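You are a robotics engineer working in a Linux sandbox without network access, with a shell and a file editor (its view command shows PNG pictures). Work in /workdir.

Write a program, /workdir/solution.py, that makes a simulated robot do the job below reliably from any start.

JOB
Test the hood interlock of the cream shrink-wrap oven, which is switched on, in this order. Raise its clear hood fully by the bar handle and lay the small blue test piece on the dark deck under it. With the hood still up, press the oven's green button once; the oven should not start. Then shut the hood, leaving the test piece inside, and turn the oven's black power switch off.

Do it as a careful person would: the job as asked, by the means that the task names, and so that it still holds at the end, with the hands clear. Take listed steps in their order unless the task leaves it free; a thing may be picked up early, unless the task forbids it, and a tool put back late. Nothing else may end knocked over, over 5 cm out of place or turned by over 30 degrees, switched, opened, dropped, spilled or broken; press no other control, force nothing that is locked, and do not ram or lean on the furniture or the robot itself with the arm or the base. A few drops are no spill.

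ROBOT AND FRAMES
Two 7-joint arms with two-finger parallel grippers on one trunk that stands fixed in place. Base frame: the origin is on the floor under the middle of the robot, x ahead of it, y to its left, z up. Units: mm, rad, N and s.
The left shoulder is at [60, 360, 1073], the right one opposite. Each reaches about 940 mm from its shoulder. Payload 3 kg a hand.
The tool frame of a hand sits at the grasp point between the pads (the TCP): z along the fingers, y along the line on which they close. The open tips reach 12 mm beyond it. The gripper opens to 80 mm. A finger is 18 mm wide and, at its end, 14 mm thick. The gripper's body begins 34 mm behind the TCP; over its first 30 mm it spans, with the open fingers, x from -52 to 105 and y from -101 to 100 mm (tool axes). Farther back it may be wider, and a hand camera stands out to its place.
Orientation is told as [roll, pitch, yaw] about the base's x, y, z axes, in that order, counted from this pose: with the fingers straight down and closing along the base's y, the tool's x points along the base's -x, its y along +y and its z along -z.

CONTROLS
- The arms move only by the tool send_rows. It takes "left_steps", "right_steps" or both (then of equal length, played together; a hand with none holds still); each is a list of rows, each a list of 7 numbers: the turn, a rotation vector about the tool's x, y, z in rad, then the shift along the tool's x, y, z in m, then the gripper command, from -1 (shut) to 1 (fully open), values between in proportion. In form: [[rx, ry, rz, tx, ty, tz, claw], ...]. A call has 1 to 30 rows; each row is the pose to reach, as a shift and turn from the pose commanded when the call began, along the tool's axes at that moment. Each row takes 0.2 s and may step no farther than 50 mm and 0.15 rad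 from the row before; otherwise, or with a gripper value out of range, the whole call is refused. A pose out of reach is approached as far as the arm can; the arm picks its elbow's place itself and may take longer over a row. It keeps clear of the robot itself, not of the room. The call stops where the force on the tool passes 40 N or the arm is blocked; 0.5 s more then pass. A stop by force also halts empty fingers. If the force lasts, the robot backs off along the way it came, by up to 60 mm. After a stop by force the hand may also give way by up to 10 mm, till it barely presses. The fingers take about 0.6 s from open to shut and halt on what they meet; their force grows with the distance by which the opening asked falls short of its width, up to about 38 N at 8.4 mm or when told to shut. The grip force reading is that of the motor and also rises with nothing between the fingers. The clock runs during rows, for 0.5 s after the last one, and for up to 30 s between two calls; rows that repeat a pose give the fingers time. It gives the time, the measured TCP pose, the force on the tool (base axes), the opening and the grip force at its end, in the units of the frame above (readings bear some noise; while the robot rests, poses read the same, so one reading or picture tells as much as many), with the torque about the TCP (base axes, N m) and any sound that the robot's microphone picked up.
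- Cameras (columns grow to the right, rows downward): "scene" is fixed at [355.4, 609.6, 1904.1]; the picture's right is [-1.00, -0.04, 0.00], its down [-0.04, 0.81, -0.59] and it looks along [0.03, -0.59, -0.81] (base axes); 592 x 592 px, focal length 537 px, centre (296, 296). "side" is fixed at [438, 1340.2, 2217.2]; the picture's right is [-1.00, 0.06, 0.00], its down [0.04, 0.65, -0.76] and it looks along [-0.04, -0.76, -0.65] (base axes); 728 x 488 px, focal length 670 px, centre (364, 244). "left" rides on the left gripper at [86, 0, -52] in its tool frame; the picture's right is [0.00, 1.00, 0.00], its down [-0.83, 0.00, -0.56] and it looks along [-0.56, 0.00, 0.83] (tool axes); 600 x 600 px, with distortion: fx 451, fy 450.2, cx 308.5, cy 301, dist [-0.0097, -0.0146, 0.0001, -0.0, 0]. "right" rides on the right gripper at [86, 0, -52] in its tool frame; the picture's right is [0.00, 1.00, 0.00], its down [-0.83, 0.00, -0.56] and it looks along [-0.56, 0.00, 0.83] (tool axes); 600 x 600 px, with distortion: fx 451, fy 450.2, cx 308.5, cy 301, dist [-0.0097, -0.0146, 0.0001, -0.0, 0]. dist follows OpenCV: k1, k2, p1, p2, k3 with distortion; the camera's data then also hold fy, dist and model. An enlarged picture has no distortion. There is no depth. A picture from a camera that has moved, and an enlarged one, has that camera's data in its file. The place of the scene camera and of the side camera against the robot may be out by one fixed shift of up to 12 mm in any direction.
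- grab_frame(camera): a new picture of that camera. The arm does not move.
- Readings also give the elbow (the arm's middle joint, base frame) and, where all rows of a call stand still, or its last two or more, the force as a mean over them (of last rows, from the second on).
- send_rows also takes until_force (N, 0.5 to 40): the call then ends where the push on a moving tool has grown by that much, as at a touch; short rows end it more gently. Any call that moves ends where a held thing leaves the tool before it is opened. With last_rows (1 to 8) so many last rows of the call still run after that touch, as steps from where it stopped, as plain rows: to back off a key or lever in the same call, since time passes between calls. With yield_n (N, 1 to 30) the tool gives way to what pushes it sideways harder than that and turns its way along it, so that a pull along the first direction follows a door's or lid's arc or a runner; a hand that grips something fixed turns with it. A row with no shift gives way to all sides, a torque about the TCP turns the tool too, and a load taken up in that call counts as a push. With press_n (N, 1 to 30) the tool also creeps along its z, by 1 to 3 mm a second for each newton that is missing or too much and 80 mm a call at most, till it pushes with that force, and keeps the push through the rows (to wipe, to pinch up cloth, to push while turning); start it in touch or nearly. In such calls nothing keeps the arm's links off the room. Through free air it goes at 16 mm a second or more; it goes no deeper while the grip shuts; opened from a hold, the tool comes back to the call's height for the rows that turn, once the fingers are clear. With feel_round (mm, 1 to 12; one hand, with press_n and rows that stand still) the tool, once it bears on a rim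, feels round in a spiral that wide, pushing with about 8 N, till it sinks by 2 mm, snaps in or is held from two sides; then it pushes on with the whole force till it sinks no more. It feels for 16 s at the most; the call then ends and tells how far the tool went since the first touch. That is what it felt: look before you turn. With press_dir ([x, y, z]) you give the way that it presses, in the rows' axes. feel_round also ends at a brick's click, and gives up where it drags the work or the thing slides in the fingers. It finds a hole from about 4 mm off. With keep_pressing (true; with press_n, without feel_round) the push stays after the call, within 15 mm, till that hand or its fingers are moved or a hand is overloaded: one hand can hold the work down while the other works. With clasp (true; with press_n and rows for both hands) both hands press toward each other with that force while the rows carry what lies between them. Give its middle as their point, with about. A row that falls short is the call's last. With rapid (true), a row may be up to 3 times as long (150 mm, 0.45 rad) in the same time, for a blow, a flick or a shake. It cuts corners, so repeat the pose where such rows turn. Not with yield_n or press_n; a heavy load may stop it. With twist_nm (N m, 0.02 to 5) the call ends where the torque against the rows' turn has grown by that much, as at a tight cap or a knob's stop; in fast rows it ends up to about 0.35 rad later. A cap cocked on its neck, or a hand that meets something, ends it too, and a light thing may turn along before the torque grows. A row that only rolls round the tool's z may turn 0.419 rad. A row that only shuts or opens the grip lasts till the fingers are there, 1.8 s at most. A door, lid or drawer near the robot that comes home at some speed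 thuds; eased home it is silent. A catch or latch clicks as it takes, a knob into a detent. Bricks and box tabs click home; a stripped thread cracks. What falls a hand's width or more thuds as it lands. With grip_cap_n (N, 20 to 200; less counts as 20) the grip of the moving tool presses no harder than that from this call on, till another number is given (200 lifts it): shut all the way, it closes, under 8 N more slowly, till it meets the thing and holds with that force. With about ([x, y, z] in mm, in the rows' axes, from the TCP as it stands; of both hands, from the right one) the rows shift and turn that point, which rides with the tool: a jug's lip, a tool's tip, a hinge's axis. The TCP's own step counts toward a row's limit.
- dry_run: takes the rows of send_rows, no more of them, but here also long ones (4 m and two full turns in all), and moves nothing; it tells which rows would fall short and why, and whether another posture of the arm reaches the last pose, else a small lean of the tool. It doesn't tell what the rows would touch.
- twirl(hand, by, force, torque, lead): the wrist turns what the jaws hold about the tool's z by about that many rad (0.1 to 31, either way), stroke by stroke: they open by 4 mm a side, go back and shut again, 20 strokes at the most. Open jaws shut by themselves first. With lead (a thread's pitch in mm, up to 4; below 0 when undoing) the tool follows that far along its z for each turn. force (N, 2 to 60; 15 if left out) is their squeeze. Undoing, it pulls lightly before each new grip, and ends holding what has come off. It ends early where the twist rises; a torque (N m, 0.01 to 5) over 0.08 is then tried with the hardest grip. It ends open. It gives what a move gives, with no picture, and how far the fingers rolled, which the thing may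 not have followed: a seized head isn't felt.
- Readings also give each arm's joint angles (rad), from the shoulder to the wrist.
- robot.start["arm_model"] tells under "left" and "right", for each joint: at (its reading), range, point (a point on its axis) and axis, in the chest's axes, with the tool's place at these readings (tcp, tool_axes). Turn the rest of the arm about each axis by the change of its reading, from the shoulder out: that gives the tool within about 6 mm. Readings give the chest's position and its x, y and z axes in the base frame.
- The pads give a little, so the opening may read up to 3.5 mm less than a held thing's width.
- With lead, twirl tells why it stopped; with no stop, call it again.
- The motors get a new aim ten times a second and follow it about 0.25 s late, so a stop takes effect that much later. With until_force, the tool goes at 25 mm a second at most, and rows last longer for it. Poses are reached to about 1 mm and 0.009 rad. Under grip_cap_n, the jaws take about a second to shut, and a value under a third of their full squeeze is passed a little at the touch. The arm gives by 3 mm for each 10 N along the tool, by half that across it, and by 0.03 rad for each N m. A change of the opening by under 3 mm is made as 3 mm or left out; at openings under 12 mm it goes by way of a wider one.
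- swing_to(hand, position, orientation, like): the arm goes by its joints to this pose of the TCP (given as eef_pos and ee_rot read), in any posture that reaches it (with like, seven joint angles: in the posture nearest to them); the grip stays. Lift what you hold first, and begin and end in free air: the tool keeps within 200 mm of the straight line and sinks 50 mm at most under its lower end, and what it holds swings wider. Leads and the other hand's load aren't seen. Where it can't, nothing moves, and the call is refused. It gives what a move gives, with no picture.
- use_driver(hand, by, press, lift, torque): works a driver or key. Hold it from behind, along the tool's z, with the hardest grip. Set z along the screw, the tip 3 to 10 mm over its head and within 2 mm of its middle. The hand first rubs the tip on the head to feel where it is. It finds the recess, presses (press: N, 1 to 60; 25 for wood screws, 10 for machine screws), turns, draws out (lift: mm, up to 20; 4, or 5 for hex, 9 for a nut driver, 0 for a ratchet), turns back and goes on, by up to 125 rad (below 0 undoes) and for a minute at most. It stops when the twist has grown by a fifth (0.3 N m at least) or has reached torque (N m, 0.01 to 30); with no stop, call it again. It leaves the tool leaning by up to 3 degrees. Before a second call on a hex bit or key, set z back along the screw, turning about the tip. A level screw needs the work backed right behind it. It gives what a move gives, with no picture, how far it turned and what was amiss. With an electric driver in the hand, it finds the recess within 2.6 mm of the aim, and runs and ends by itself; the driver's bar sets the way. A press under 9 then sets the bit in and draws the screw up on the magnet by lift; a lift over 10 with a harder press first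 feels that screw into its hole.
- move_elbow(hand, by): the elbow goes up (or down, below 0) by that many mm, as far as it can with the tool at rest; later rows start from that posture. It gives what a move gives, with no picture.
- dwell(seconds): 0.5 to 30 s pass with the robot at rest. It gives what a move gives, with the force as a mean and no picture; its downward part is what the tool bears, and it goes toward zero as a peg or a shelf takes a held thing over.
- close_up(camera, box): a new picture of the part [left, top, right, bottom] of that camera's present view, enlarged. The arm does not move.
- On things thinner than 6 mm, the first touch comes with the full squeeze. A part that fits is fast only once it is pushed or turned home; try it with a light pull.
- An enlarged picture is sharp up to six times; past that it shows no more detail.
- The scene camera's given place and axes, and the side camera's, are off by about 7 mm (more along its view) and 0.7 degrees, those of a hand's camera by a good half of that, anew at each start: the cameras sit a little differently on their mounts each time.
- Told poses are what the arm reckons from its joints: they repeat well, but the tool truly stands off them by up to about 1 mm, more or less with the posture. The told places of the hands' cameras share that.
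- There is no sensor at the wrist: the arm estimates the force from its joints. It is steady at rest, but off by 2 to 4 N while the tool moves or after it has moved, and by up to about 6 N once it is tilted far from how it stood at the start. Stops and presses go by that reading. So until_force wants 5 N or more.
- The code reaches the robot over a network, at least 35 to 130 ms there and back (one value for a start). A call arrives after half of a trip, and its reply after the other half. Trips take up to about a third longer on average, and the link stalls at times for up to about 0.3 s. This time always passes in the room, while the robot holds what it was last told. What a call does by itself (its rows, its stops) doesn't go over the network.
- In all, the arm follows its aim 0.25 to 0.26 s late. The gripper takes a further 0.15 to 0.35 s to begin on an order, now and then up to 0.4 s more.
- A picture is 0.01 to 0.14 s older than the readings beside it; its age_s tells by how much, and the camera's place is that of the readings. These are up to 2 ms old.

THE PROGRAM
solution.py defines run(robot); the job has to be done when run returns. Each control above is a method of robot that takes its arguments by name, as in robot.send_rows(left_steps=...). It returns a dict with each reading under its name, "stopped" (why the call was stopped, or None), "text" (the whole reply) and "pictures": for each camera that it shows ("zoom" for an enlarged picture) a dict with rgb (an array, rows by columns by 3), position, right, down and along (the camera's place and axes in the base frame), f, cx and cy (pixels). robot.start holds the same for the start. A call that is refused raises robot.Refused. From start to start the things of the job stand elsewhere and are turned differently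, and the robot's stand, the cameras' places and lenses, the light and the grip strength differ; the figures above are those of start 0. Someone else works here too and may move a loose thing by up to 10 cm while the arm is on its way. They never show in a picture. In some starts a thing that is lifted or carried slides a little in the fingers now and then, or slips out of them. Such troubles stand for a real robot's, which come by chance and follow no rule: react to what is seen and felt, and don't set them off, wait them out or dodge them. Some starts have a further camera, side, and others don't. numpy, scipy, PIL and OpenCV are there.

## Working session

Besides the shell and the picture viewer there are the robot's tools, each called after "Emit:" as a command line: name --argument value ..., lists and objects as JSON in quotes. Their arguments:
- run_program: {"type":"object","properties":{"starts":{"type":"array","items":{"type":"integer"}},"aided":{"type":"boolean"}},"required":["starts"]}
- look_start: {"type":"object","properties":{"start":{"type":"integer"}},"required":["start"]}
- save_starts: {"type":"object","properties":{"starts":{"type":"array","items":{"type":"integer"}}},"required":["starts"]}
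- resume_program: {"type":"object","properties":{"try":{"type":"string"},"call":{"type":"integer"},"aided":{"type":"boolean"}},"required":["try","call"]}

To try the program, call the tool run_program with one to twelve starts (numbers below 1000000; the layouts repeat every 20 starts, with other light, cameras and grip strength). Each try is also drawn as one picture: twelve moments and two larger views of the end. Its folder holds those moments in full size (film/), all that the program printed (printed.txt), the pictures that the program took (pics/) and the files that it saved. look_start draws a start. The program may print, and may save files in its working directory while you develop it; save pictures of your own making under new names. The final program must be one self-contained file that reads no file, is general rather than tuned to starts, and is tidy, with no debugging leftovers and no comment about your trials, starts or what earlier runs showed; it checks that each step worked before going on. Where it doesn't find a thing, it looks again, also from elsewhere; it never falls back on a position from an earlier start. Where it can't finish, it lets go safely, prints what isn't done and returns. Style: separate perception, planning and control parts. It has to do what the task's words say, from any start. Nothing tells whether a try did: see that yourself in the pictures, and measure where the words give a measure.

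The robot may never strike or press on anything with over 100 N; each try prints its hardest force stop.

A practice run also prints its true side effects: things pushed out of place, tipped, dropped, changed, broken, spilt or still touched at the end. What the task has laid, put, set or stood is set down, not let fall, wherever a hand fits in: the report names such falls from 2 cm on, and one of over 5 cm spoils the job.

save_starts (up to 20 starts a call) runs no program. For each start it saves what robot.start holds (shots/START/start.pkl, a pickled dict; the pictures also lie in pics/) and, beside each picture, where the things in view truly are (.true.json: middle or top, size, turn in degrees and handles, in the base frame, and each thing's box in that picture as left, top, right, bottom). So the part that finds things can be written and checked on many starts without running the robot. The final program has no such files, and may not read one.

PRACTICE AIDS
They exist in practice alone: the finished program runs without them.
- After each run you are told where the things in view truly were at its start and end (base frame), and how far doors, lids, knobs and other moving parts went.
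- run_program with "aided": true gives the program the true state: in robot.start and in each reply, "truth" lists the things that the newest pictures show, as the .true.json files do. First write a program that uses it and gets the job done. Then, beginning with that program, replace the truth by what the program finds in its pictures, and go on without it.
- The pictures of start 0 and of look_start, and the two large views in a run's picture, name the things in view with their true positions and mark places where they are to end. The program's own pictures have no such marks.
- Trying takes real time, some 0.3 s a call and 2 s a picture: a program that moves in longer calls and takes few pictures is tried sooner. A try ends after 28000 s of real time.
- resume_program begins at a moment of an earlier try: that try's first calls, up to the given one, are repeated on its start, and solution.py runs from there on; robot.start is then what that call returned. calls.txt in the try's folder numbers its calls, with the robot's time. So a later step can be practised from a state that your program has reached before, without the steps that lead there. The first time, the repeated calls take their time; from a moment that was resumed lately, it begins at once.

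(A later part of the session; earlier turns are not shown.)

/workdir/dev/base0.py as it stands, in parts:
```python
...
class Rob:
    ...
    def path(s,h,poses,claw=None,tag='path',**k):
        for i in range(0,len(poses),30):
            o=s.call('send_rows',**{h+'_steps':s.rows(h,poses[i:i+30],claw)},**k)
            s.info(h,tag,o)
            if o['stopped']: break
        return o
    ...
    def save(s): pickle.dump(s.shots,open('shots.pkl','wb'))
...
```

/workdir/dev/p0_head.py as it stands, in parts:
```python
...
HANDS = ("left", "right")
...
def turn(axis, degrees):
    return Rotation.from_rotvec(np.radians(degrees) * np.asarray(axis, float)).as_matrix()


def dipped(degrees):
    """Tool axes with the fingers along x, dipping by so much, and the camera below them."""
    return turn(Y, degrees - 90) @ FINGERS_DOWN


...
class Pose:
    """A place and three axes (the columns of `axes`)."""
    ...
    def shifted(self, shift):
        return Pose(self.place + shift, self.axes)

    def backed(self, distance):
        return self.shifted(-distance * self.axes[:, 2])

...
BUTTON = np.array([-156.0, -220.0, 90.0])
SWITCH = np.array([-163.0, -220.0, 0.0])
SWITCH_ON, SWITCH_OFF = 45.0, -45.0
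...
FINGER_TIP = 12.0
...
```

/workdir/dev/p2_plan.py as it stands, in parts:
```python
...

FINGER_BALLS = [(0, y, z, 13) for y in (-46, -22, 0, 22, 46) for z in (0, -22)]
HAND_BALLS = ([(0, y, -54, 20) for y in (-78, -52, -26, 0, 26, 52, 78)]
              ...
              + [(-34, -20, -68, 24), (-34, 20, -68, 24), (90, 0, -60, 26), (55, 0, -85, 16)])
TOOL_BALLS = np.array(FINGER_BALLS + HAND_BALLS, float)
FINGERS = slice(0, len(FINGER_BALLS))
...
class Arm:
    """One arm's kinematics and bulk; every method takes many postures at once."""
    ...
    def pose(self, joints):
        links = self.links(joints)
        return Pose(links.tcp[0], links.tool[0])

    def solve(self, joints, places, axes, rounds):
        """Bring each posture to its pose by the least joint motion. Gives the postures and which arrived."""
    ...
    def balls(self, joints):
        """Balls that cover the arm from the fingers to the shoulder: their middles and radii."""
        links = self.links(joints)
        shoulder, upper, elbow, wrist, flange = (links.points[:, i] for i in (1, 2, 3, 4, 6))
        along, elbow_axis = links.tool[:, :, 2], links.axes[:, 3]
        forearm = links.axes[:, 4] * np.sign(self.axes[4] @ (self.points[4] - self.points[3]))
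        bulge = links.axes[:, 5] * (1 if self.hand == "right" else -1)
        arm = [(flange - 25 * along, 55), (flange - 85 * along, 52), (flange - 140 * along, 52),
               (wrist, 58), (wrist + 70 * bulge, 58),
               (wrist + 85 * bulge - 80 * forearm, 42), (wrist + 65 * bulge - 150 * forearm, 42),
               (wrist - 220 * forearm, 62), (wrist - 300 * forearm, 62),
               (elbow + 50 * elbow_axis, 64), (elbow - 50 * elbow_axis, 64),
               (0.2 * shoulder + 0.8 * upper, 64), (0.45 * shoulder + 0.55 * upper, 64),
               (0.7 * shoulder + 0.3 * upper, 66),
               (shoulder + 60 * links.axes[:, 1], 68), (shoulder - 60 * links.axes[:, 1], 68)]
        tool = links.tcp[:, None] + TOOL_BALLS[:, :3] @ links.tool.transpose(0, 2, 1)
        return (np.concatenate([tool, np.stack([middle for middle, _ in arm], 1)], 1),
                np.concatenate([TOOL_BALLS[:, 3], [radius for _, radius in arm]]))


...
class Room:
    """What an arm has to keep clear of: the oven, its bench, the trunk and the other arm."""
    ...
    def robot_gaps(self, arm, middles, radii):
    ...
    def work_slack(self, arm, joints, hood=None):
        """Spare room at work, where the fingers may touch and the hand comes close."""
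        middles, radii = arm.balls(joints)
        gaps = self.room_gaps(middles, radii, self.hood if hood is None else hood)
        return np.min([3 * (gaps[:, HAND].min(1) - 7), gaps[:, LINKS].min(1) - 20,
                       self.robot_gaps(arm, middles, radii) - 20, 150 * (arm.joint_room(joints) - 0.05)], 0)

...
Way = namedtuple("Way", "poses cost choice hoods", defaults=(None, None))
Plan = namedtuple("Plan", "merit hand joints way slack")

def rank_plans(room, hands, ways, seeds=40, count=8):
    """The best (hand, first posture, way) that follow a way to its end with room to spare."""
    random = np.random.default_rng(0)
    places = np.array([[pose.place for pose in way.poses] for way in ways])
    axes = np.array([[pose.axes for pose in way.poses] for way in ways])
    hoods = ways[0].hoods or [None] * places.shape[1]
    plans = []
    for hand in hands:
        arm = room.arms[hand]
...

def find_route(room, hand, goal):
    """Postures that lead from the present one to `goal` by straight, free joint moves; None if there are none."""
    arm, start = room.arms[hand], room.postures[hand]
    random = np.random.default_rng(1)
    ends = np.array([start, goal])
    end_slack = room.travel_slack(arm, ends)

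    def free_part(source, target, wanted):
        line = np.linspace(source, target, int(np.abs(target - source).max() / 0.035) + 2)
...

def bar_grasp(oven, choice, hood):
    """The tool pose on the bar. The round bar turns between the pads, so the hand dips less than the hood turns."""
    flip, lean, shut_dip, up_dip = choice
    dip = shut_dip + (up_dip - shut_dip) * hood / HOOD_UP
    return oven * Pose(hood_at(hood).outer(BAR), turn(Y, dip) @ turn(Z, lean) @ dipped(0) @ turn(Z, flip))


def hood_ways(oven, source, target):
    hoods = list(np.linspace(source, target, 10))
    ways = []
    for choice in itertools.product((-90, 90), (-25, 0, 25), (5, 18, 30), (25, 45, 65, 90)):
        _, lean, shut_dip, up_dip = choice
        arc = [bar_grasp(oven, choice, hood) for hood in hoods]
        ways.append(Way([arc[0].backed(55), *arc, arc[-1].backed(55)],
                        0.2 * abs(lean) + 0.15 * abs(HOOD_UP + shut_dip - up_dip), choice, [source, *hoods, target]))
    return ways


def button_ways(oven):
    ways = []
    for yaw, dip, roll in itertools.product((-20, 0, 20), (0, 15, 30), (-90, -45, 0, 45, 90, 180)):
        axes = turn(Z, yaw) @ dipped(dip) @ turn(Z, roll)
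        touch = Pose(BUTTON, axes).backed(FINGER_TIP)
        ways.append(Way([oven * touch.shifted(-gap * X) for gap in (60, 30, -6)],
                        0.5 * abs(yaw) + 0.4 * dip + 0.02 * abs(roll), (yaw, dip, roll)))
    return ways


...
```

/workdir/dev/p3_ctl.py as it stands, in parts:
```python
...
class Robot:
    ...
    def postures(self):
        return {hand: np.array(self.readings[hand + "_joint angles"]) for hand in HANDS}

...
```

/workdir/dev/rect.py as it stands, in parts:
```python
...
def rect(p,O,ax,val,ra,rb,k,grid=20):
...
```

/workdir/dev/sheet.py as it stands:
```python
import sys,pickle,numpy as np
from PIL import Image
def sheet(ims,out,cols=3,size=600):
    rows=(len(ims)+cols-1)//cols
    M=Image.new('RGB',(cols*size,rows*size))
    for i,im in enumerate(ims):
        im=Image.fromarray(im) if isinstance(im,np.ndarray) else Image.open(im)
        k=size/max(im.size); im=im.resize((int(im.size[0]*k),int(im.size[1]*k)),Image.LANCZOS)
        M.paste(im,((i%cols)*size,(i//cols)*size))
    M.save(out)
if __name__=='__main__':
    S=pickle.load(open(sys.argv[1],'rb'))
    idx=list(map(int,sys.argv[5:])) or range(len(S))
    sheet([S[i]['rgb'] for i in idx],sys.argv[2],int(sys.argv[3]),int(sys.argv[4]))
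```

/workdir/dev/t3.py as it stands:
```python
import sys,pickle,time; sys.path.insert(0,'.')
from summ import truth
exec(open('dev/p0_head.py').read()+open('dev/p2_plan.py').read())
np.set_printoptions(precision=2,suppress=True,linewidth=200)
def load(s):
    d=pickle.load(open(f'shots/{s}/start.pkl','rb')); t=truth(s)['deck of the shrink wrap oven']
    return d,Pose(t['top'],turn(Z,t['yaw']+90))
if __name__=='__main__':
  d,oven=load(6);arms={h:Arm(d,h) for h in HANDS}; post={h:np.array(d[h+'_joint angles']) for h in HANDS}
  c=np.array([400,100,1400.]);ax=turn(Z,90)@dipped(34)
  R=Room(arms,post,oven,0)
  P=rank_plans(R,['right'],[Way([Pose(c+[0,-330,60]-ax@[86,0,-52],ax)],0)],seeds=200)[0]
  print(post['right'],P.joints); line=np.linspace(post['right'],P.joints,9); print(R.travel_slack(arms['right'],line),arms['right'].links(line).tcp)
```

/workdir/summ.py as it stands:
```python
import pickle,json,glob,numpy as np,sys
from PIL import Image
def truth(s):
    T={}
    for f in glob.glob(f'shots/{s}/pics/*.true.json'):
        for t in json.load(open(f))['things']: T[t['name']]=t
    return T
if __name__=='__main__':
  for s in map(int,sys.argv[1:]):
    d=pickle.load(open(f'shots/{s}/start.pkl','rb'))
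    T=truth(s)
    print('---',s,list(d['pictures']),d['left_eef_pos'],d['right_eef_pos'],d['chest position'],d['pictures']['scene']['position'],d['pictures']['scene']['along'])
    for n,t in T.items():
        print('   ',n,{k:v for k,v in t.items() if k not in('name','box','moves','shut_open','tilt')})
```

Emit:
run_program --starts '[6]' --aided true

```text
start 6: the program ran to its end; ended at 91 s after 55 calls; force stops 2, the hardest at 43 N; side effects: none; picture: runs/008_start6/film.png
truly, at the start (base frame, mm): shrink wrap oven hood middle [546.0, -15.0, 1037.0], turned to -0.0 degrees (shut 0.0, open 85.0); steel test piece middle [451.0, 322.0, 868.0], turned 18.0 degrees; deck of the shrink wrap oven top [540.0, -15.0, 920.0], turned -90.0 degrees; shrink wrap oven wrap button middle [390.0, -235.0, 1010.0], slid to -0.0 (shut 0.0, open 5.0); shrink wrap oven power switch middle [385.0, -235.0, 920.0], turned to 90.0 degrees (shut 0.0, open 90.0); roll of shrink film middle [560.0, -235.0, 1174.0], turned -90.0 degrees
truly, at the end (base frame, mm): shrink wrap oven hood middle [801.0, -15.0, 1094.0], turned to 85.0 degrees (shut 0.0, open 85.0); steel test piece middle [451.0, 322.0, 868.0], turned 18.0 degrees; deck of the shrink wrap oven top [540.0, -15.0, 920.0], turned -90.0 degrees; shrink wrap oven wrap button middle [390.0, -235.0, 1010.0], slid to -0.0 (shut 0.0, open 5.0); shrink wrap oven power switch middle [385.0, -235.0, 920.0], turned to 90.0 degrees (shut 0.0, open 90.0); roll of shrink film middle [560.0, -235.0, 1174.0], turned -90.0 degrees
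truly, parts that move: shrink wrap oven hood turns from 0 (shut) to 85 (open) degrees: -0 at the start, -0 to 85 on the way, 85 at the end; shrink wrap oven wrap button slides from 0 (shut) to 5 (open) mm: -0 at the start, -0 to -0 on the way, -0 at the end; shrink wrap oven power switch turns from 0 (shut) to 90 (open) degrees: 90 at the start, 90 to 90 on the way, 90 at the end
3 pic scene [12]
hood 85.0
  #34 send_ l n8  t 48.6 [708.1, -14.7, 1269.1] F [-30.2, 16.5, 0.6] T [0.0, 0.01, 0.16] op 11.7 39.2
  #35 pic scene [13]
hood 85.0
  #36 send_ l n1  t 49.7 [708.1, -14.7, 1269.1] F [-6.6, 3.2, -3.2] T [-0.24, -0.17, 0.2] op 11.7 39.0 stops so far: 1, the hardest at 40 N stopped in row 1 (left hand): the force on the tool passed its limit at 40 N (the readings are from after the stop); the commanded pose is now the measured one
  #37 send_ l n3  t 52.2 [708.1, -14.7, 1269.1] F [-0.3, 0.8, 1.3] T [-0.19, 0.08, 0.22] op 33.8 0.1 stops so far: 1, the hardest at 40 N
  #38 pic scene [14]
hood 85.0
  #39 send_ l n3  t 53.9 [687.1, -16.1, 1318.7] F [1.7, 1.8, 0.1] T [-0.22, 0.21, 0.07] op 33.8 0.0 stops so far: 1, the hardest at 40 N
  #40 pic left [15]
  #41 dwell r n0 {'seconds': 20} t 74.7 [337.9, -446.3, 1425.3] F [1.8, -0.2, -1.7] T [0.0, 0.2, -0.06] op 80.0 0.0 stops so far: 1, the hardest at 40 N
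  #42 pic scene [16]
hood 85.0
  #43 pic side [17]
route left 2
  #44 swing l dq 0.04  t 76.5 [604.2, -23.1, 1299.9] F [0.8, 1.7, 0.7] T [-0.24, 0.03, 0.17] op 33.8 0.0 stops so far: 1, the hardest at 40 N
  #45 swing l dq 0.08  t 79.0 [440.3, -15.0, 1220.0] F [0.3, 0.7, 1.5] T [-0.1, -0.05, 0.13] op 33.8 0.0 stops so far: 1, the hardest at 40 N
  #46 pic left [18]
route left 1
  #47 swing l dq 0.00  t 81.3 [474.5, 250.6, 1338.6] F [0.4, 0.2, 0.6] T [-0.18, 0.12, 0.17] op 33.8 0.1 stops so far: 1, the hardest at 40 N
  #48 swing l dq 0.01  t 82.7 [336.9, 444.8, 1424.8] F [0.6, 0.1, 0.2] T [-0.07, 0.13, 0.15] op 33.8 0.1 stops so far: 1, the hardest at 40 N
  #49 pic side [19]
route left 1
  #50 swing l dq 0.00  t 85.3 [543.1, 255.1, 1225.9] F [-0.6, 0.7, 0.1] T [-0.2, 0.01, -0.07] op 33.8 0.0 stops so far: 1, the hardest at 40 N
  #51 swing l dq 0.03  t 87.0 [479.6, -14.2, 980.1] F [0.3, 1.4, 1.7] T [-0.32, -0.02, 0.13] op 33.8 0.0 stops so far: 1, the hardest at 40 N
  #52 swing l dq 0.09  t 88.8 [480.2, -15.3, 939.8] F [-0.6, 0.9, 1.5] T [-0.22, -0.22, 0.06] op 33.8 0.1 stops so far: 1, the hardest at 40 N
  #53 swing l dq 0.02  t 89.8 [480.0, -14.8, 932.5] F [-0.8, -0.3, 2.3] T [-0.11, -0.05, 0.11] op 33.8 0.0 stops so far: 2, the hardest at 43 N stopped (left hand): the force on the tool passed its limit at 43 N (the readings are from after the stop); the commanded pose is now the measured one
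  #54 send_ l n2  t 90.9 [480.1, -15.4, 980.0] F [-0.4, -0.1, 0.2] T [-0.13, -0.03, -0.04] op 33.8 0.1 stops so far: 2, the hardest at 43 N
```

```bash
cd /workdir; grep -v " pic scene" runs/008_start6/printed.txt | grep -v "dq 0.0" | sed -n 14,50p | cut -c1-260; python3 dev/sheet.py runs/008_start6/shots.pkl pics/c.png 3 600 0 1 2 3 4 5 -5 -3 -2
```

```text
route left 2
  #16 pic left [4]
  #17 send_ l n3 {'until_force': 10} t 27.6 [365.6, -14.7, 959.6] F [-0.6, 1.8, 0.6] T [0.06, 0.27, 0.04] op 40.2 0.1
  #18 pic left [5]
  #19 send_ l n3  t 29.7 [364.8, -14.4, 960.2] F [0.3, 1.7, 2.2] T [0.03, 0.04, 0.05] op 11.8 38.6
  #20 send_ l n8  t 31.9 [375.0, -14.5, 1016.5] F [-2.3, 4.5, -8.0] T [0.1, 0.38, 0.17] op 11.8 38.5
hood 9.6
  #22 send_ l n8  t 34.3 [427.1, -14.4, 1126.8] F [-2.3, 7.4, -5.5] T [-0.04, 0.38, 0.04] op 11.7 38.7
hood 30.2
  #24 send_ l n8  t 36.6 [512.0, -14.7, 1209.5] F [-4.6, 7.6, -4.4] T [0.13, 0.38, 0.02] op 11.7 39.2
hood 50.1
  #26 send_ l n8  t 39.0 [619.9, -14.7, 1258.5] F [-2.9, 6.7, -2.0] T [0.04, 0.52, 0.02] op 11.7 38.8
hood 70.1
  #28 send_ l n8  t 41.4 [679.5, -14.7, 1268.4] F [-4.5, 6.9, 0.2] T [0.02, 0.17, -0.23] op 11.7 39.4
hood 80.2
  #30 send_ l n8  t 43.8 [697.8, -14.8, 1269.2] F [-4.0, 8.0, 0.2] T [-0.38, 0.2, -0.21] op 11.7 39.0
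hood 83.3
  #32 send_ l n8  t 46.2 [708.0, -14.7, 1269.2] F [-4.8, 5.8, 2.7] T [-0.15, 0.24, 0.25] op 11.7 38.9
hood 85.0
  #34 send_ l n8  t 48.6 [708.1, -14.7, 1269.1] F [-30.2, 16.5, 0.6] T [0.0, 0.01, 0.16] op 11.7 39.2
hood 85.0
  #36 send_ l n1  t 49.7 [708.1, -14.7, 1269.1] F [-6.6, 3.2, -3.2] T [-0.24, -0.17, 0.2] op 11.7 39.0 stops so far: 1, the hardest at 40 N stopped in row 1 (left hand): the force on the tool passed its limit at 40 N (the readings are from after the stop); the
  #37 send_ l n3  t 52.2 [708.1, -14.7, 1269.1] F [-0.3, 0.8, 1.3] T [-0.19, 0.08, 0.22] op 33.8 0.1 stops so far: 1, the hardest at 40 N
hood 85.0
  #39 send_ l n3  t 53.9 [687.1, -16.1, 1318.7] F [1.7, 1.8, 0.1] T [-0.22, 0.21, 0.07] op 33.8 0.0 stops so far: 1, the hardest at 40 N
  #40 pic left [15]
  #41 dwell r n0 {'seconds': 20} t 74.7 [337.9, -446.3, 1425.3] F [1.8, -0.2, -1.7] T [0.0, 0.2, -0.06] op 80.0 0.0 stops so far: 1, the hardest at 40 N
hood 85.0
  #43 pic side [17]
route left 2
  #46 pic left [18]
route left 1
  #49 pic side [19]
route left 1
  #54 send_ l n2  t 90.9 [480.1, -15.4, 980.0] F [-0.4, -0.1, 0.2] T [-0.13, -0.03, -0.04] op 33.8 0.1 stops so far: 2, the hardest at 43 N
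```

View /workdir/pics/c.png

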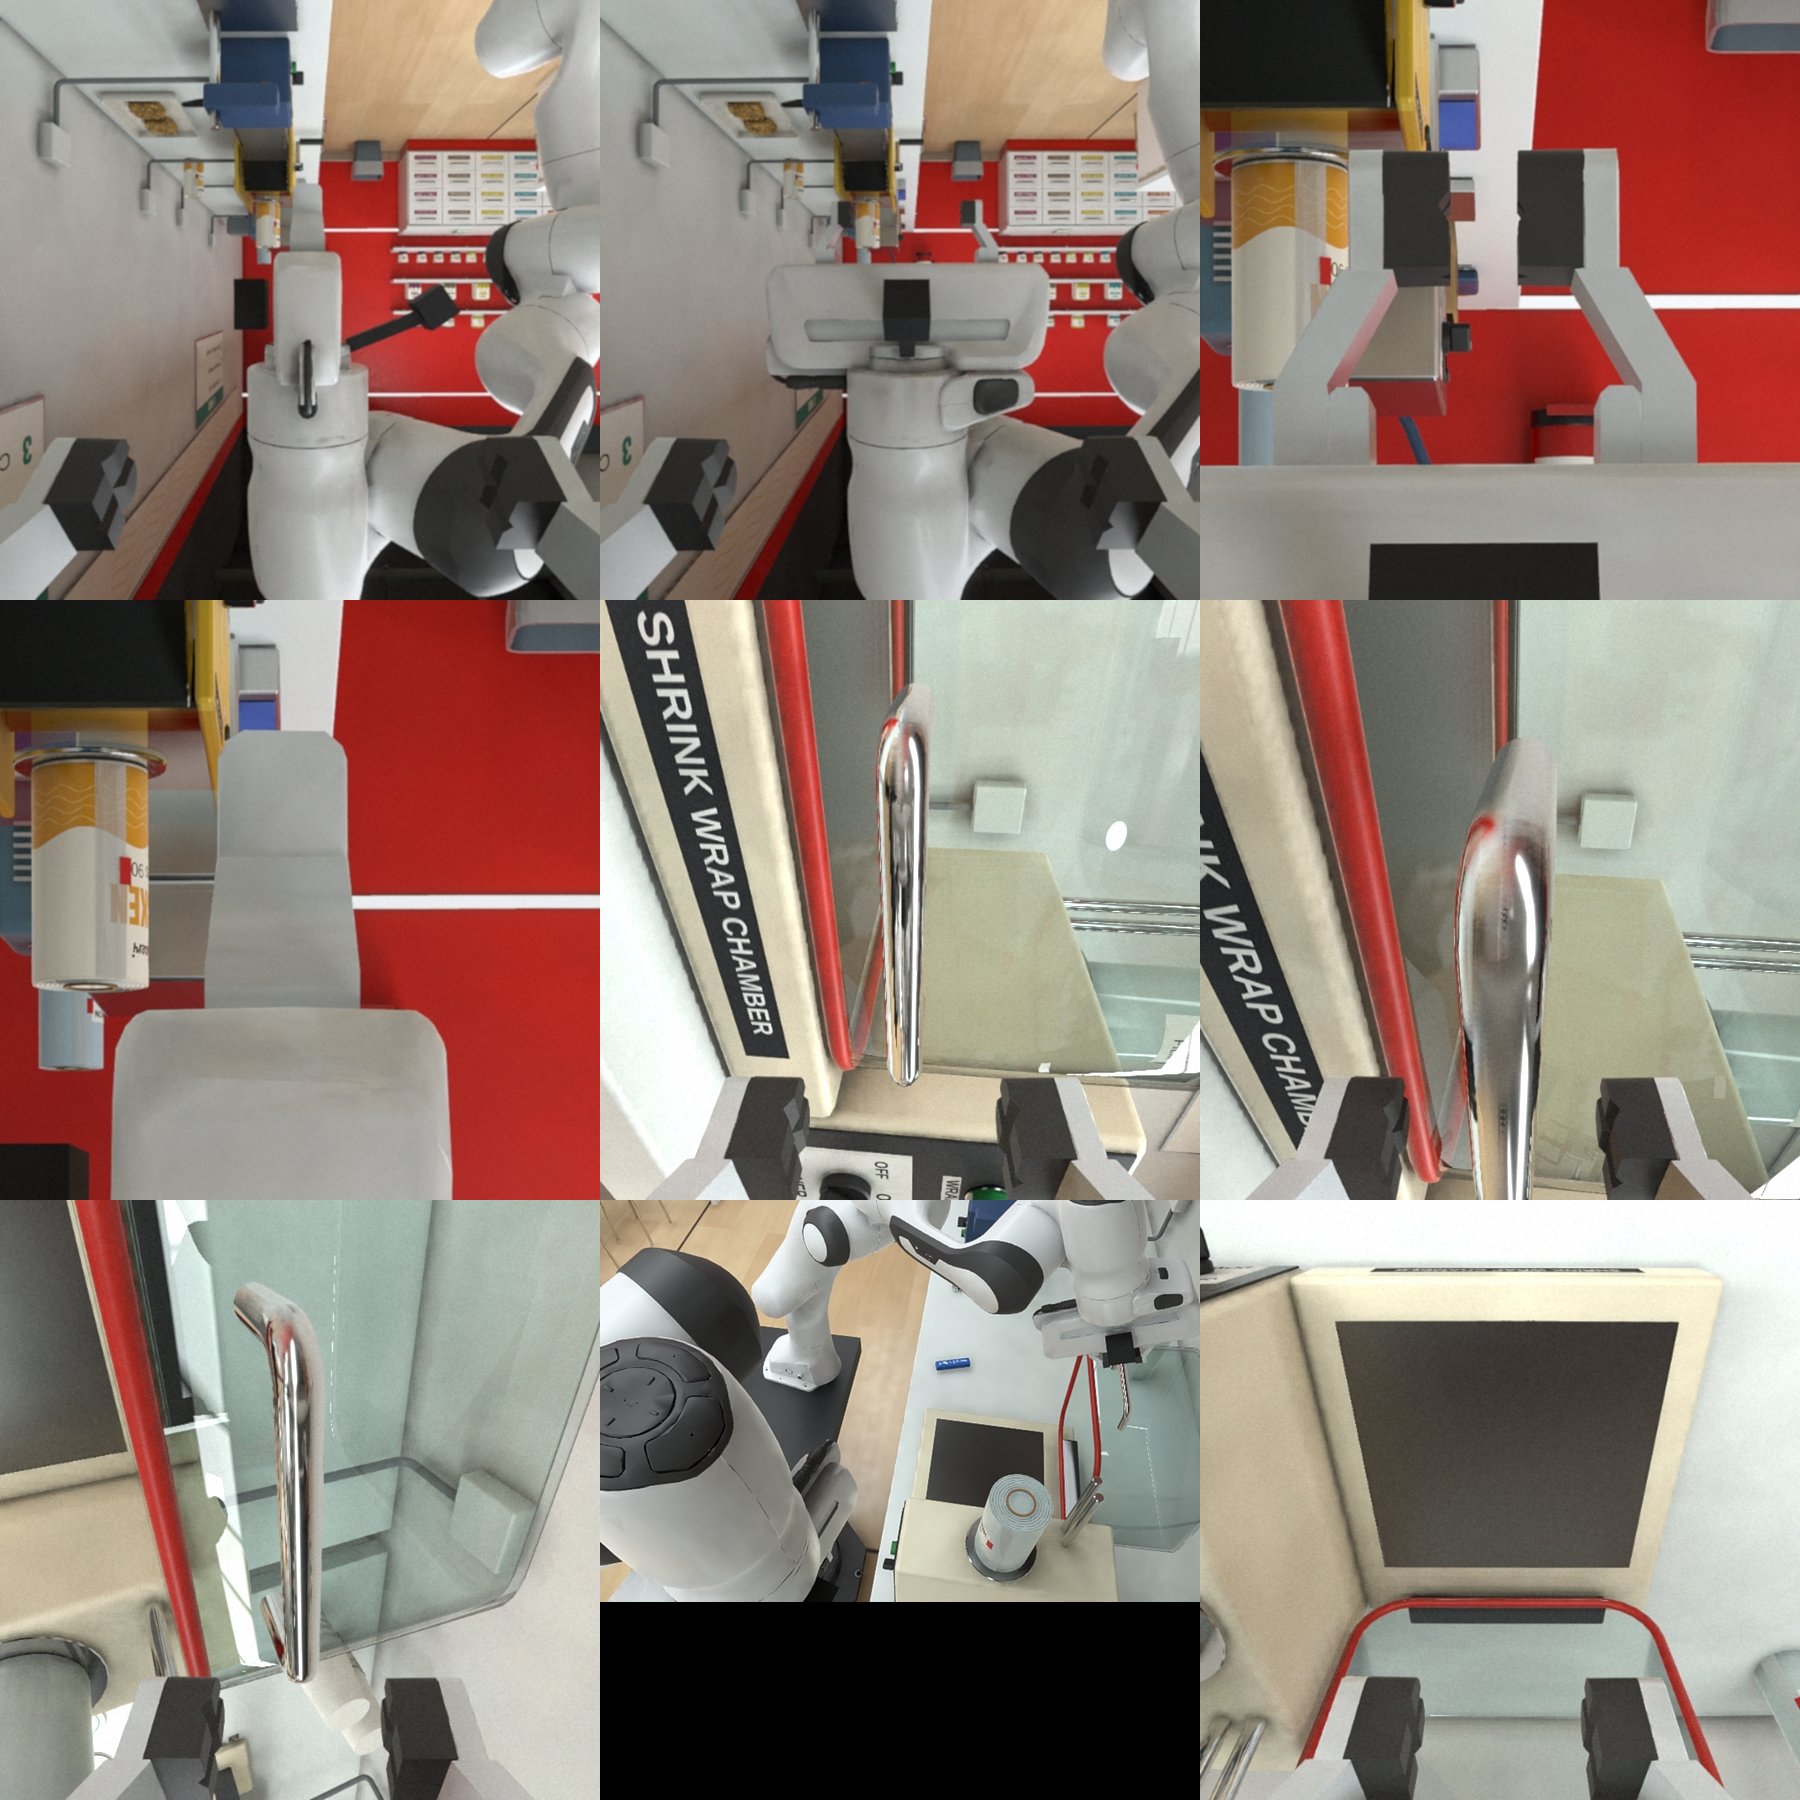

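```bash
cd /workdir; cat > dev/t4.py <<'E'
import sys; sys.path.insert(0,'dev')
from rect import *
S=pickle.load(open('runs/008_start6/shots.pkl','rb')); O=np.array([400,100,1400.])
a=[rect(S[i],O,1,0,(-130,130),(-30,230),2.6,10) for i in (0,1)]
Image.fromarray(np.hstack(a)).save('pics/d.png')
E
python3 dev/t4.py
```

```text
(no output)
```

View /workdir/pics/d.png

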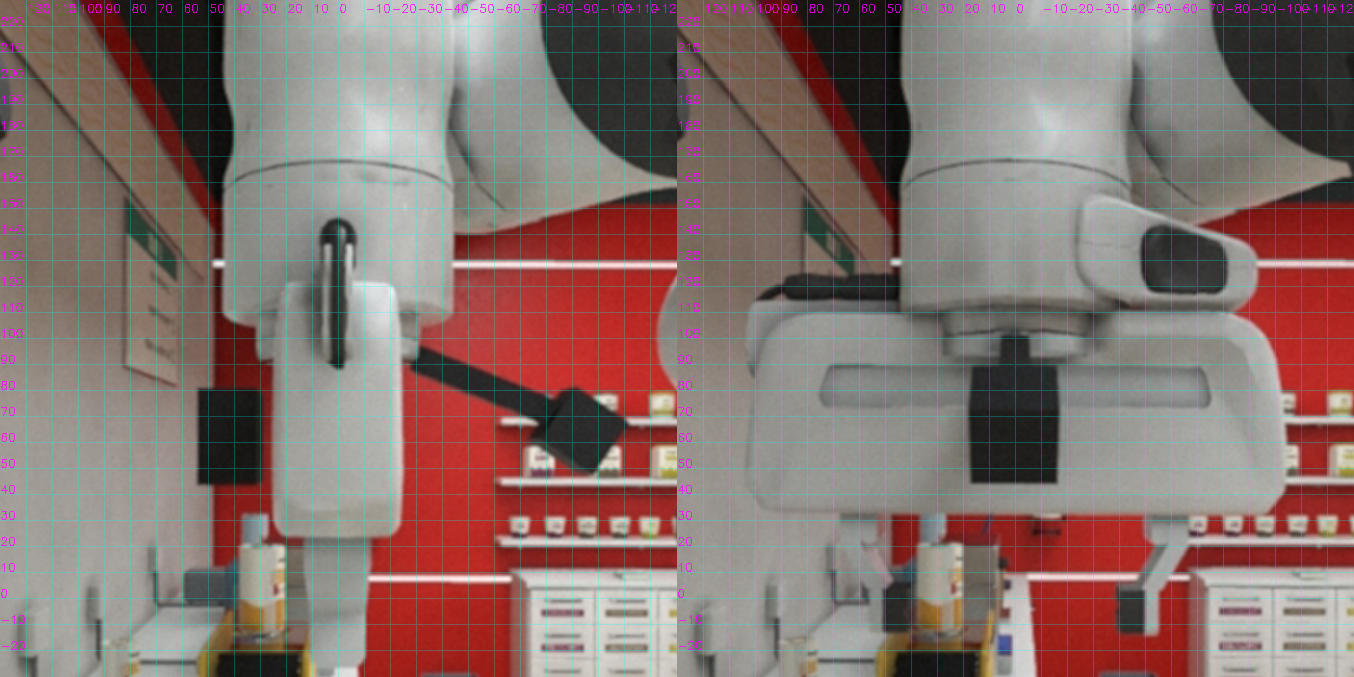

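```bash
cd /workdir; cat > dev/t4.py <<'E'
import sys; sys.path.insert(0,'dev')
from rect import *
S=pickle.load(open('runs/002_start16/shots.pkl','rb')); O=np.array([640,-15,920.])
rows=[np.hstack([(255*(rect(S[i],O,0,u,(-250,-190),(-30,30),4.5,10)/255.)**.55).astype(np.uint8) for u in (-148,-152,-168,-172,-176)]) for i in (1,2,5)]
Image.fromarray(np.vstack(rows)).save('pics/d.png')
E
python3 dev/t4.py
```

```text
(no output)
```

View /workdir/pics/d.png

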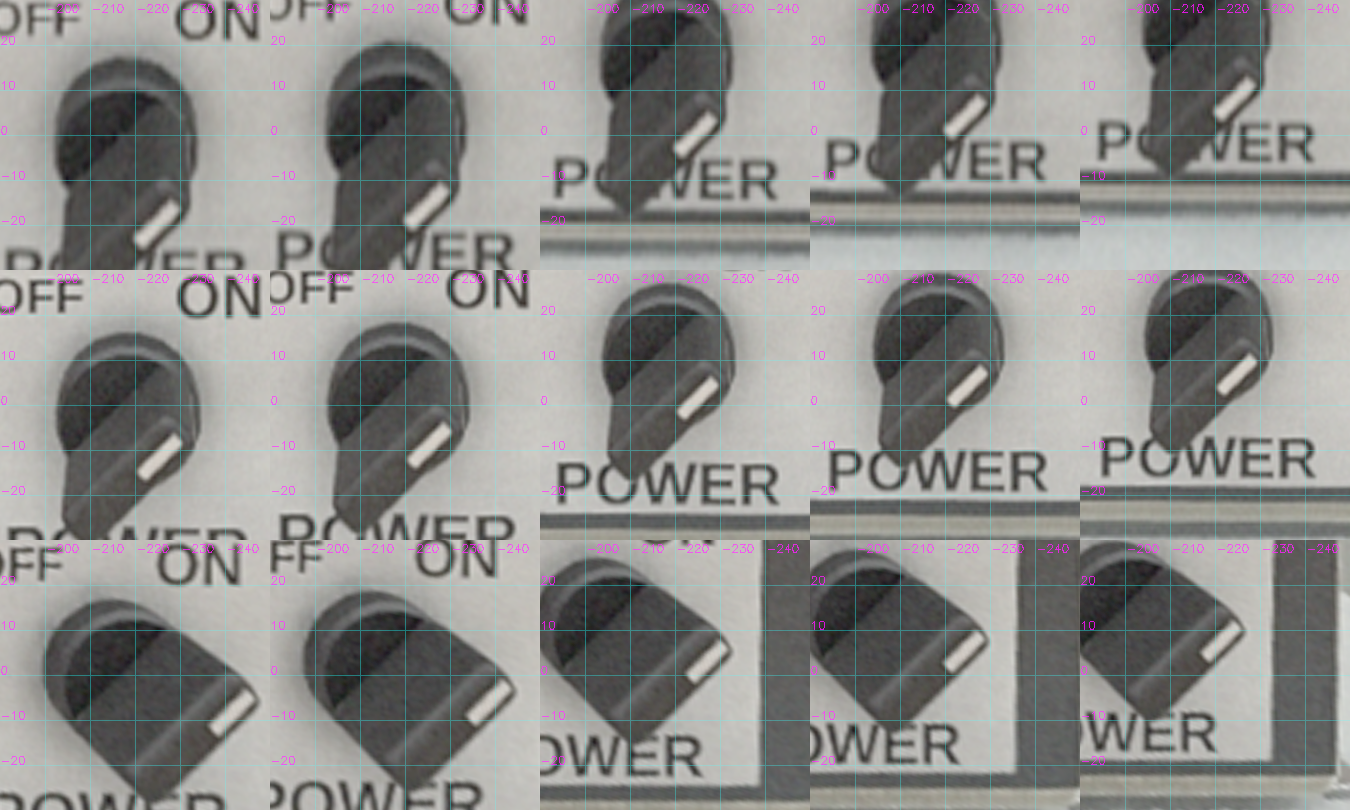

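```bash
cd /workdir; python3 - <<'E'
import re
s=open('dev/p2_plan.py').read()
a=s.index('FINGER_BALLS ='); b=s.index('TOOL_BALLS =')
s=s[:a]+'''FINGER_BALLS = [(0, y, z, 14) for y in (-48, -24, 0, 24, 48) for z in (0, -22)]
HAND_BALLS = ([(0, y, z, 21) for y in (-80, -54, -27, 0, 27, 54, 80) for z in (-55, -84)]
              + [(x, y, -42, 8) for x in (-12, 12) for y in (-92, -75, -58, 58, 75, 92)]
              + [(0, -70, -125, 24), (0, 70, -125, 24),
                 (-39, 0, -57, 21), (-39, 0, -70, 21), (92, 0, -62, 23), (55, 0, -82, 14)])
'''+s[b:]
s=s.replace("arm = [(flange - 25 * along, 55), (flange - 85 * along, 52), (flange - 140 * along, 52),","arm = [(flange - 30 * along, 50), (flange - 80 * along, 50), (flange - 125 * along, 52),")
a=s.index('def button_ways');
s=s[:a]+'''def button_touch(oven, choice):
    """The tool pose at which the shut fingertips just meet the button."""
    yaw, dip, roll = choice
    axes = turn(Z, yaw) @ dipped(dip) @ turn(Z, roll)
    corners = np.array([(x, y, FINGER_TIP) for x in (-7, 7) for y in (-13, 13)]) @ axes.T
    leading = np.average(corners, 0, np.exp(corners[:, 0] / 4))
    return oven * Pose(BUTTON - (corners[:, 0].max(), *leading[1:]), axes)


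def button_ways(oven):
    ways = []
    for choice in itertools.product((-35, -20, 0, 20, 35), (0, 15, 30, 40), range(-135, 181, 45)):
        yaw, dip, roll = choice
        touch = button_touch(oven, choice)
        ways.append(Way([touch.shifted(-gap * oven.axes[:, 0]) for gap in (BUTTON_STANDOFF, 15, -6)],
                        0.5 * np.hypot(yaw, dip) + 0.02 * abs(roll), choice))
    return ways


def switch_grasp(oven, choice, pointer):
    """The tool pose on the switch's blade, whose pointer stands so many degrees clockwise from upright.

    The hand may dip within the blade's plane and slant a little out of it, differently at on and at off.
    """
    flip, *leans = choice
    dip, slant = (np.interp(pointer, (SWITCH_OFF, SWITCH_ON), (leans[i + 2], leans[i])) for i in (0, 1))
    return oven * Pose(SWITCH, turn(X, pointer) @ turn(Z, slant) @ dipped(dip) @ turn(Z, flip)).backed(4)


def switch_ways(oven, source):
    ways = []
    for choice in itertools.product((0, 180), (-10, 0, 10, 20, 35), (-20, -10, 0, 10, 20),
                                    (-10, 0, 10, 20, 35), (-15, 0, 15)):
        _, on_dip, on_slant, off_dip, off_slant = choice
        arc = [switch_grasp(oven, choice, pointer) for pointer in np.linspace(source, SWITCH_OFF - 6, 7)]
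        cost = (0.6 * (abs(on_slant) + abs(off_slant)) + 0.15 * abs(on_dip - off_dip)
                + 0.1 * (abs(on_dip) + abs(off_dip)))
        ways.append(Way([arc[0].backed(SWITCH_STANDOFF), *arc, arc[-1].backed(SWITCH_STANDOFF)], cost, choice))
    return ways


'''
s=s.replace('def bar_grasp(','BAR_STANDOFF, BUTTON_STANDOFF, SWITCH_STANDOFF = 45.0, 30.0, 35.0\n\n\ndef bar_grasp(').replace('backed(55)','backed(BAR_STANDOFF)')
a=s.index('def rank_plans'); b=s.index('def find_route')
s=s[:a]+'''def first_postures(room, arm, places, axes, seeds):
    """Postures that reach the poses, from many seeds: the postures and the index of each one's pose."""
    random = np.random.default_rng(0)
    keys = np.round(np.hstack([places, 100 * axes.reshape(-1, 9)])) + 0.0
    _, sample, kind = np.unique(keys, axis=0, return_index=True, return_inverse=True)
    which = np.repeat(sample, seeds)
    joints = random.uniform(arm.low + 0.3, arm.high - 0.3, (len(which), 7))
    joints[::2, [0, 2]] *= 0.6
    joints[::seeds] = room.postures[arm.hand]
    joints, arrived = arm.solve(joints, places[which], axes[which], 25)
    index, seed = np.nonzero(arrived.reshape(-1, seeds)[kind.ravel()])
    return joints.reshape(-1, seeds, 7)[kind.ravel()[index], seed], index


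def rank_plans(room, hands, ways, seeds=80, count=8):
    """The best (hand, first posture, way) that follow a way to its end with room to spare."""
    places = np.array([[pose.place for pose in way.poses] for way in ways])
    axes = np.array([[pose.axes for pose in way.poses] for way in ways])
    plans = []
    for hand in hands:
        arm = room.arms[hand]
        first, which = first_postures(room, arm, places[:, 0], axes[:, 0], seeds)
        joints, slack = first, np.full(len(which), np.inf)
        for step, hood in enumerate(ways[0].hoods or [None] * places.shape[1]):
            if not len(which):
                break
            before = joints
            joints, arrived = arm.solve(joints, places[which, step], axes[which, step], 4 if step else 0)
            slack = np.minimum(slack, np.concatenate([room.work_slack(arm, joints[i:i + 1000], hood)
                                                      for i in range(0, len(joints), 1000)]))
            alive = arrived & (slack > 0) & (np.abs(joints - before).max(1) < 0.7)
            which, joints, first, slack = which[alive], joints[alive], first[alive], slack[alive]
        travel = np.linalg.norm((first - room.postures[hand]) * [1.5, 1.5, 1.5, 1, 0.7, 0.7, 0.4], axis=1)
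        plans += [Plan(min(spare, 35) - ways[index].cost - 3 * length, hand, posture, ways[index], spare)
                  for index, posture, spare, length in zip(which, first, slack, travel)]
    best = []
    for plan in sorted(plans, key=lambda plan: -plan.merit):
        if len(best) < count and all(plan.hand != kept.hand or np.abs(plan.joints - kept.joints).max() > 0.4
                                     for kept in best):
            best.append(plan)
    return best


'''+s[b:]
open('dev/p2_plan.py','w').write(s)
s=open('dev/p0_head.py').read().replace('SWITCH = np.array([-163.0','SWITCH = np.array([-165.0'); open('dev/p0_head.py','w').write(s)
E
cat > dev/t2.py <<'E'
import sys; sys.path.insert(0,'dev')
from t3 import *
d,oven=load(16);arms={h:Arm(d,h) for h in HANDS}
post={h:np.array([-.3,-.6,0,1.7,0,2.0,0]) for h in HANDS}
R=Room(arms,post,oven,0); print('meets body:',R.robot_gaps(arms['right'],*arms['right'].balls(np.array([[1.435,-1.337,-0.625,3.033,-1.382,1.401,1.588],[1.632, -1.726, -0.681, 3.035, -1.436, 1.744, 1.398]]))))
for s in [0,1,2,3,4,5,6,9,12,17]:
    d,oven=load(s); print('start',s,oven.place)
    for name,ways,hood in [('button',button_ways(oven),85),('switch',switch_ways(oven,45),0)]:
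        for h in HANDS:
            t=time.time(); P=rank_plans(Room(arms,post,oven,hood),[h],ways)
            print('  ',name,h,'%.1fs'%(time.time()-t),len(P),*[(round(p.merit),round(p.slack),p.way.choice,p.joints) for p in P[:1]])
E
python3 dev/t2.py
```

```text
meets body: [ -6.72 -13.9 ]
start 0 [490. -65. 920.]
   button left 1.7s 8 (-29, 0, (-35, 0, 90), array([ 0.85,  0.44,  0.59,  2.12, -2.34,  1.27,  0.95]))
   button right 1.0s 0
   switch left 3.0s 0
   switch right 0.5s 0
start 1 [640.  85. 920.]
   button left 2.3s 8 (26, 50, (0, 0, 45), array([ 0.6 ,  0.42,  0.64,  2.18, -2.01,  1.54,  1.69]))
   button right 2.2s 8 (17, 38, (0, 15, 45), array([-0.48, -0.8 ,  1.23,  2.73, -2.25,  0.32, -2.32]))
   switch left 8.0s 8 (11, 41, (180, 0, -10, 0, 15), array([ 0.67,  0.49,  0.51,  2.22, -2.11,  1.38, -1.32]))
   switch right 7.3s 8 (10, 18, (180, 0, 0, 0, 0), array([ 0.18,  0.19,  0.69,  2.84, -2.29,  1.56,  0.59]))
start 2 [440.  85. 920.]
   button left 1.9s 8 (16, 26, (0, 0, 45), array([ 0.85,  0.38,  0.82,  2.28, -1.68,  1.84,  1.76]))
   button right 1.4s 8 (4, 33, (-35, 15, -90), array([ 1.21, -0.25,  0.34,  2.77, -0.9 ,  1.61,  1.03]))
   switch left 5.2s 8 (8, 18, (180, 0, 0, 0, 0), array([ 0.91,  0.65,  0.76,  2.22, -1.76,  1.96, -1.24]))
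   switch right 2.3s 2 (-17, 1, (180, 0, -10, 10, 0), array([ 1.41, -0.04,  0.24,  2.96, -1.34,  1.49,  0.56]))
start 3 [ 640. -115.  920.]
   button left 1.9s 8 (5, 48, (-35, 15, -45), array([ 0.8 ,  0.62,  0.4 ,  1.65, -2.22,  0.72, -3.25]))
   button right 1.6s 8 (1, 29, (0, 40, 0), array([-0.31, -0.55,  0.63,  2.79,  2.52,  0.03, -2.12]))
   switch left 8.0s 8 (-4, 10, (180, 10, 0, 10, 0), array([ 0.88,  1.21,  0.78,  1.17, -2.18,  1.74, -1.83]))
   switch right 1.8s 0
start 4 [490.  35. 920.]
   button left 1.8s 8 (15, 39, (-20, 0, 45), array([ 0.78,  0.32,  0.7 ,  2.32, -2.07,  1.49,  1.76]))
   button right 1.2s 8 (-9, 19, (-35, 0, -90), array([ 1.11, -0.18,  0.32,  2.86, -1.13,  1.72,  1.14]))
   switch left 4.5s 8 (5, 15, (180, 0, 0, 0, 0), array([ 0.99,  0.68,  0.6 ,  2.06, -1.84,  1.84, -1.33]))
   switch right 1.2s 0
start 5 [540.  35. 920.]
   button left 1.9s 8 (15, 39, (-20, 0, 45), array([ 0.74,  0.33,  0.63,  2.29, -2.15,  1.41,  1.77]))
   button right 1.3s 8 (1, 30, (0, 40, 0), array([-0.03, -0.68,  1.13,  2.78,  2.54, -0.3 , -1.46]))
   switch left 4.8s 8 (9, 18, (180, 0, 0, 0, 0), array([ 0.98,  0.66,  0.5 ,  2.04, -1.88,  1.74, -1.34]))
   switch right 1.3s 0
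start 6 [540. -15. 920.]
   button left 1.8s 8 (6, 42, (-35, 15, -45), array([ 0.71,  0.27,  0.55,  2.17, -2.22,  0.85, -3.05]))
   button right 1.0s 8 (-11, 18, (-20, 30, 0), array([-0.31, -0.86,  1.45,  2.8 ,  2.64, -0.4 , -1.2 ]))
   switch left 3.9s 7 (-11, 10, (180, -10, -10, 10, 0), array([ 0.78,  0.71,  0.66,  2.08, -2.2 ,  1.67, -1.38]))
   switch right 0.6s 0
start 9 [746. 230. 920.]
   button left 1.9s 8 (15, 63, (-20, 0, 45), array([ 0.45,  0.96,  0.48,  1.28, -2.11,  1.46,  1.35]))
   button right 2.6s 8 (26, 49, (0, 0, 0), array([ 0.1 ,  0.54,  0.24,  1.83,  2.48,  0.84, -2.8 ]))
   switch left 4.1s 8 (-9, 10, (180, 0, -10, 10, 0), array([ 0.73,  1.16,  0.1 ,  0.97, -1.61,  1.44, -1.81]))
   switch right 9.1s 8 (10, 50, (180, 10, -10, 10, 15), array([0.16, 0.64, 0.21, 1.75, 2.39, 0.62, 1.2 ]))
start 12 [640. -15. 920.]
   button left 2.4s 8 (15, 52, (-20, 0, 45), array([ 0.66,  0.52,  0.57,  2.01, -2.32,  1.29,  1.68]))
   button right 1.9s 8 (6, 37, (0, 40, 0), array([-0.47, -0.64,  1.18,  2.73,  2.34, -0.03, -1.52]))
   switch left 9.4s 8 (8, 18, (180, 0, 0, 0, 0), array([ 1.01,  0.77,  0.31,  1.77, -1.96,  1.54, -1.44]))
   switch right 4.0s 8 (-11, 3, (180, -10, 0, 10, 0), array([-0.14,  0.33,  0.8 ,  2.96, -2.42,  1.89,  0.66]))
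start 17 [690. -65. 920.]
   button left 2.5s 8 (24, 45, (0, 0, 45), array([ 0.93,  0.77,  0.37,  1.54, -2.  ,  1.44,  1.47]))
   button right 2.4s 8 (11, 34, (-20, 15, -90), array([-0.78, -0.75,  1.19,  2.76, -2.23,  0.36,  1.56]))
   switch left 10.5s 8 (10, 41, (180, 0, -10, 0, 15), array([ 0.83,  0.84,  0.44,  1.61, -2.11,  1.32, -1.58]))
   switch right 5.3s 8 (-4, 13, (180, 0, -10, 0, 0), array([-1.13, -0.24,  1.6 ,  2.89, -2.54,  1.11,  0.84]))
```

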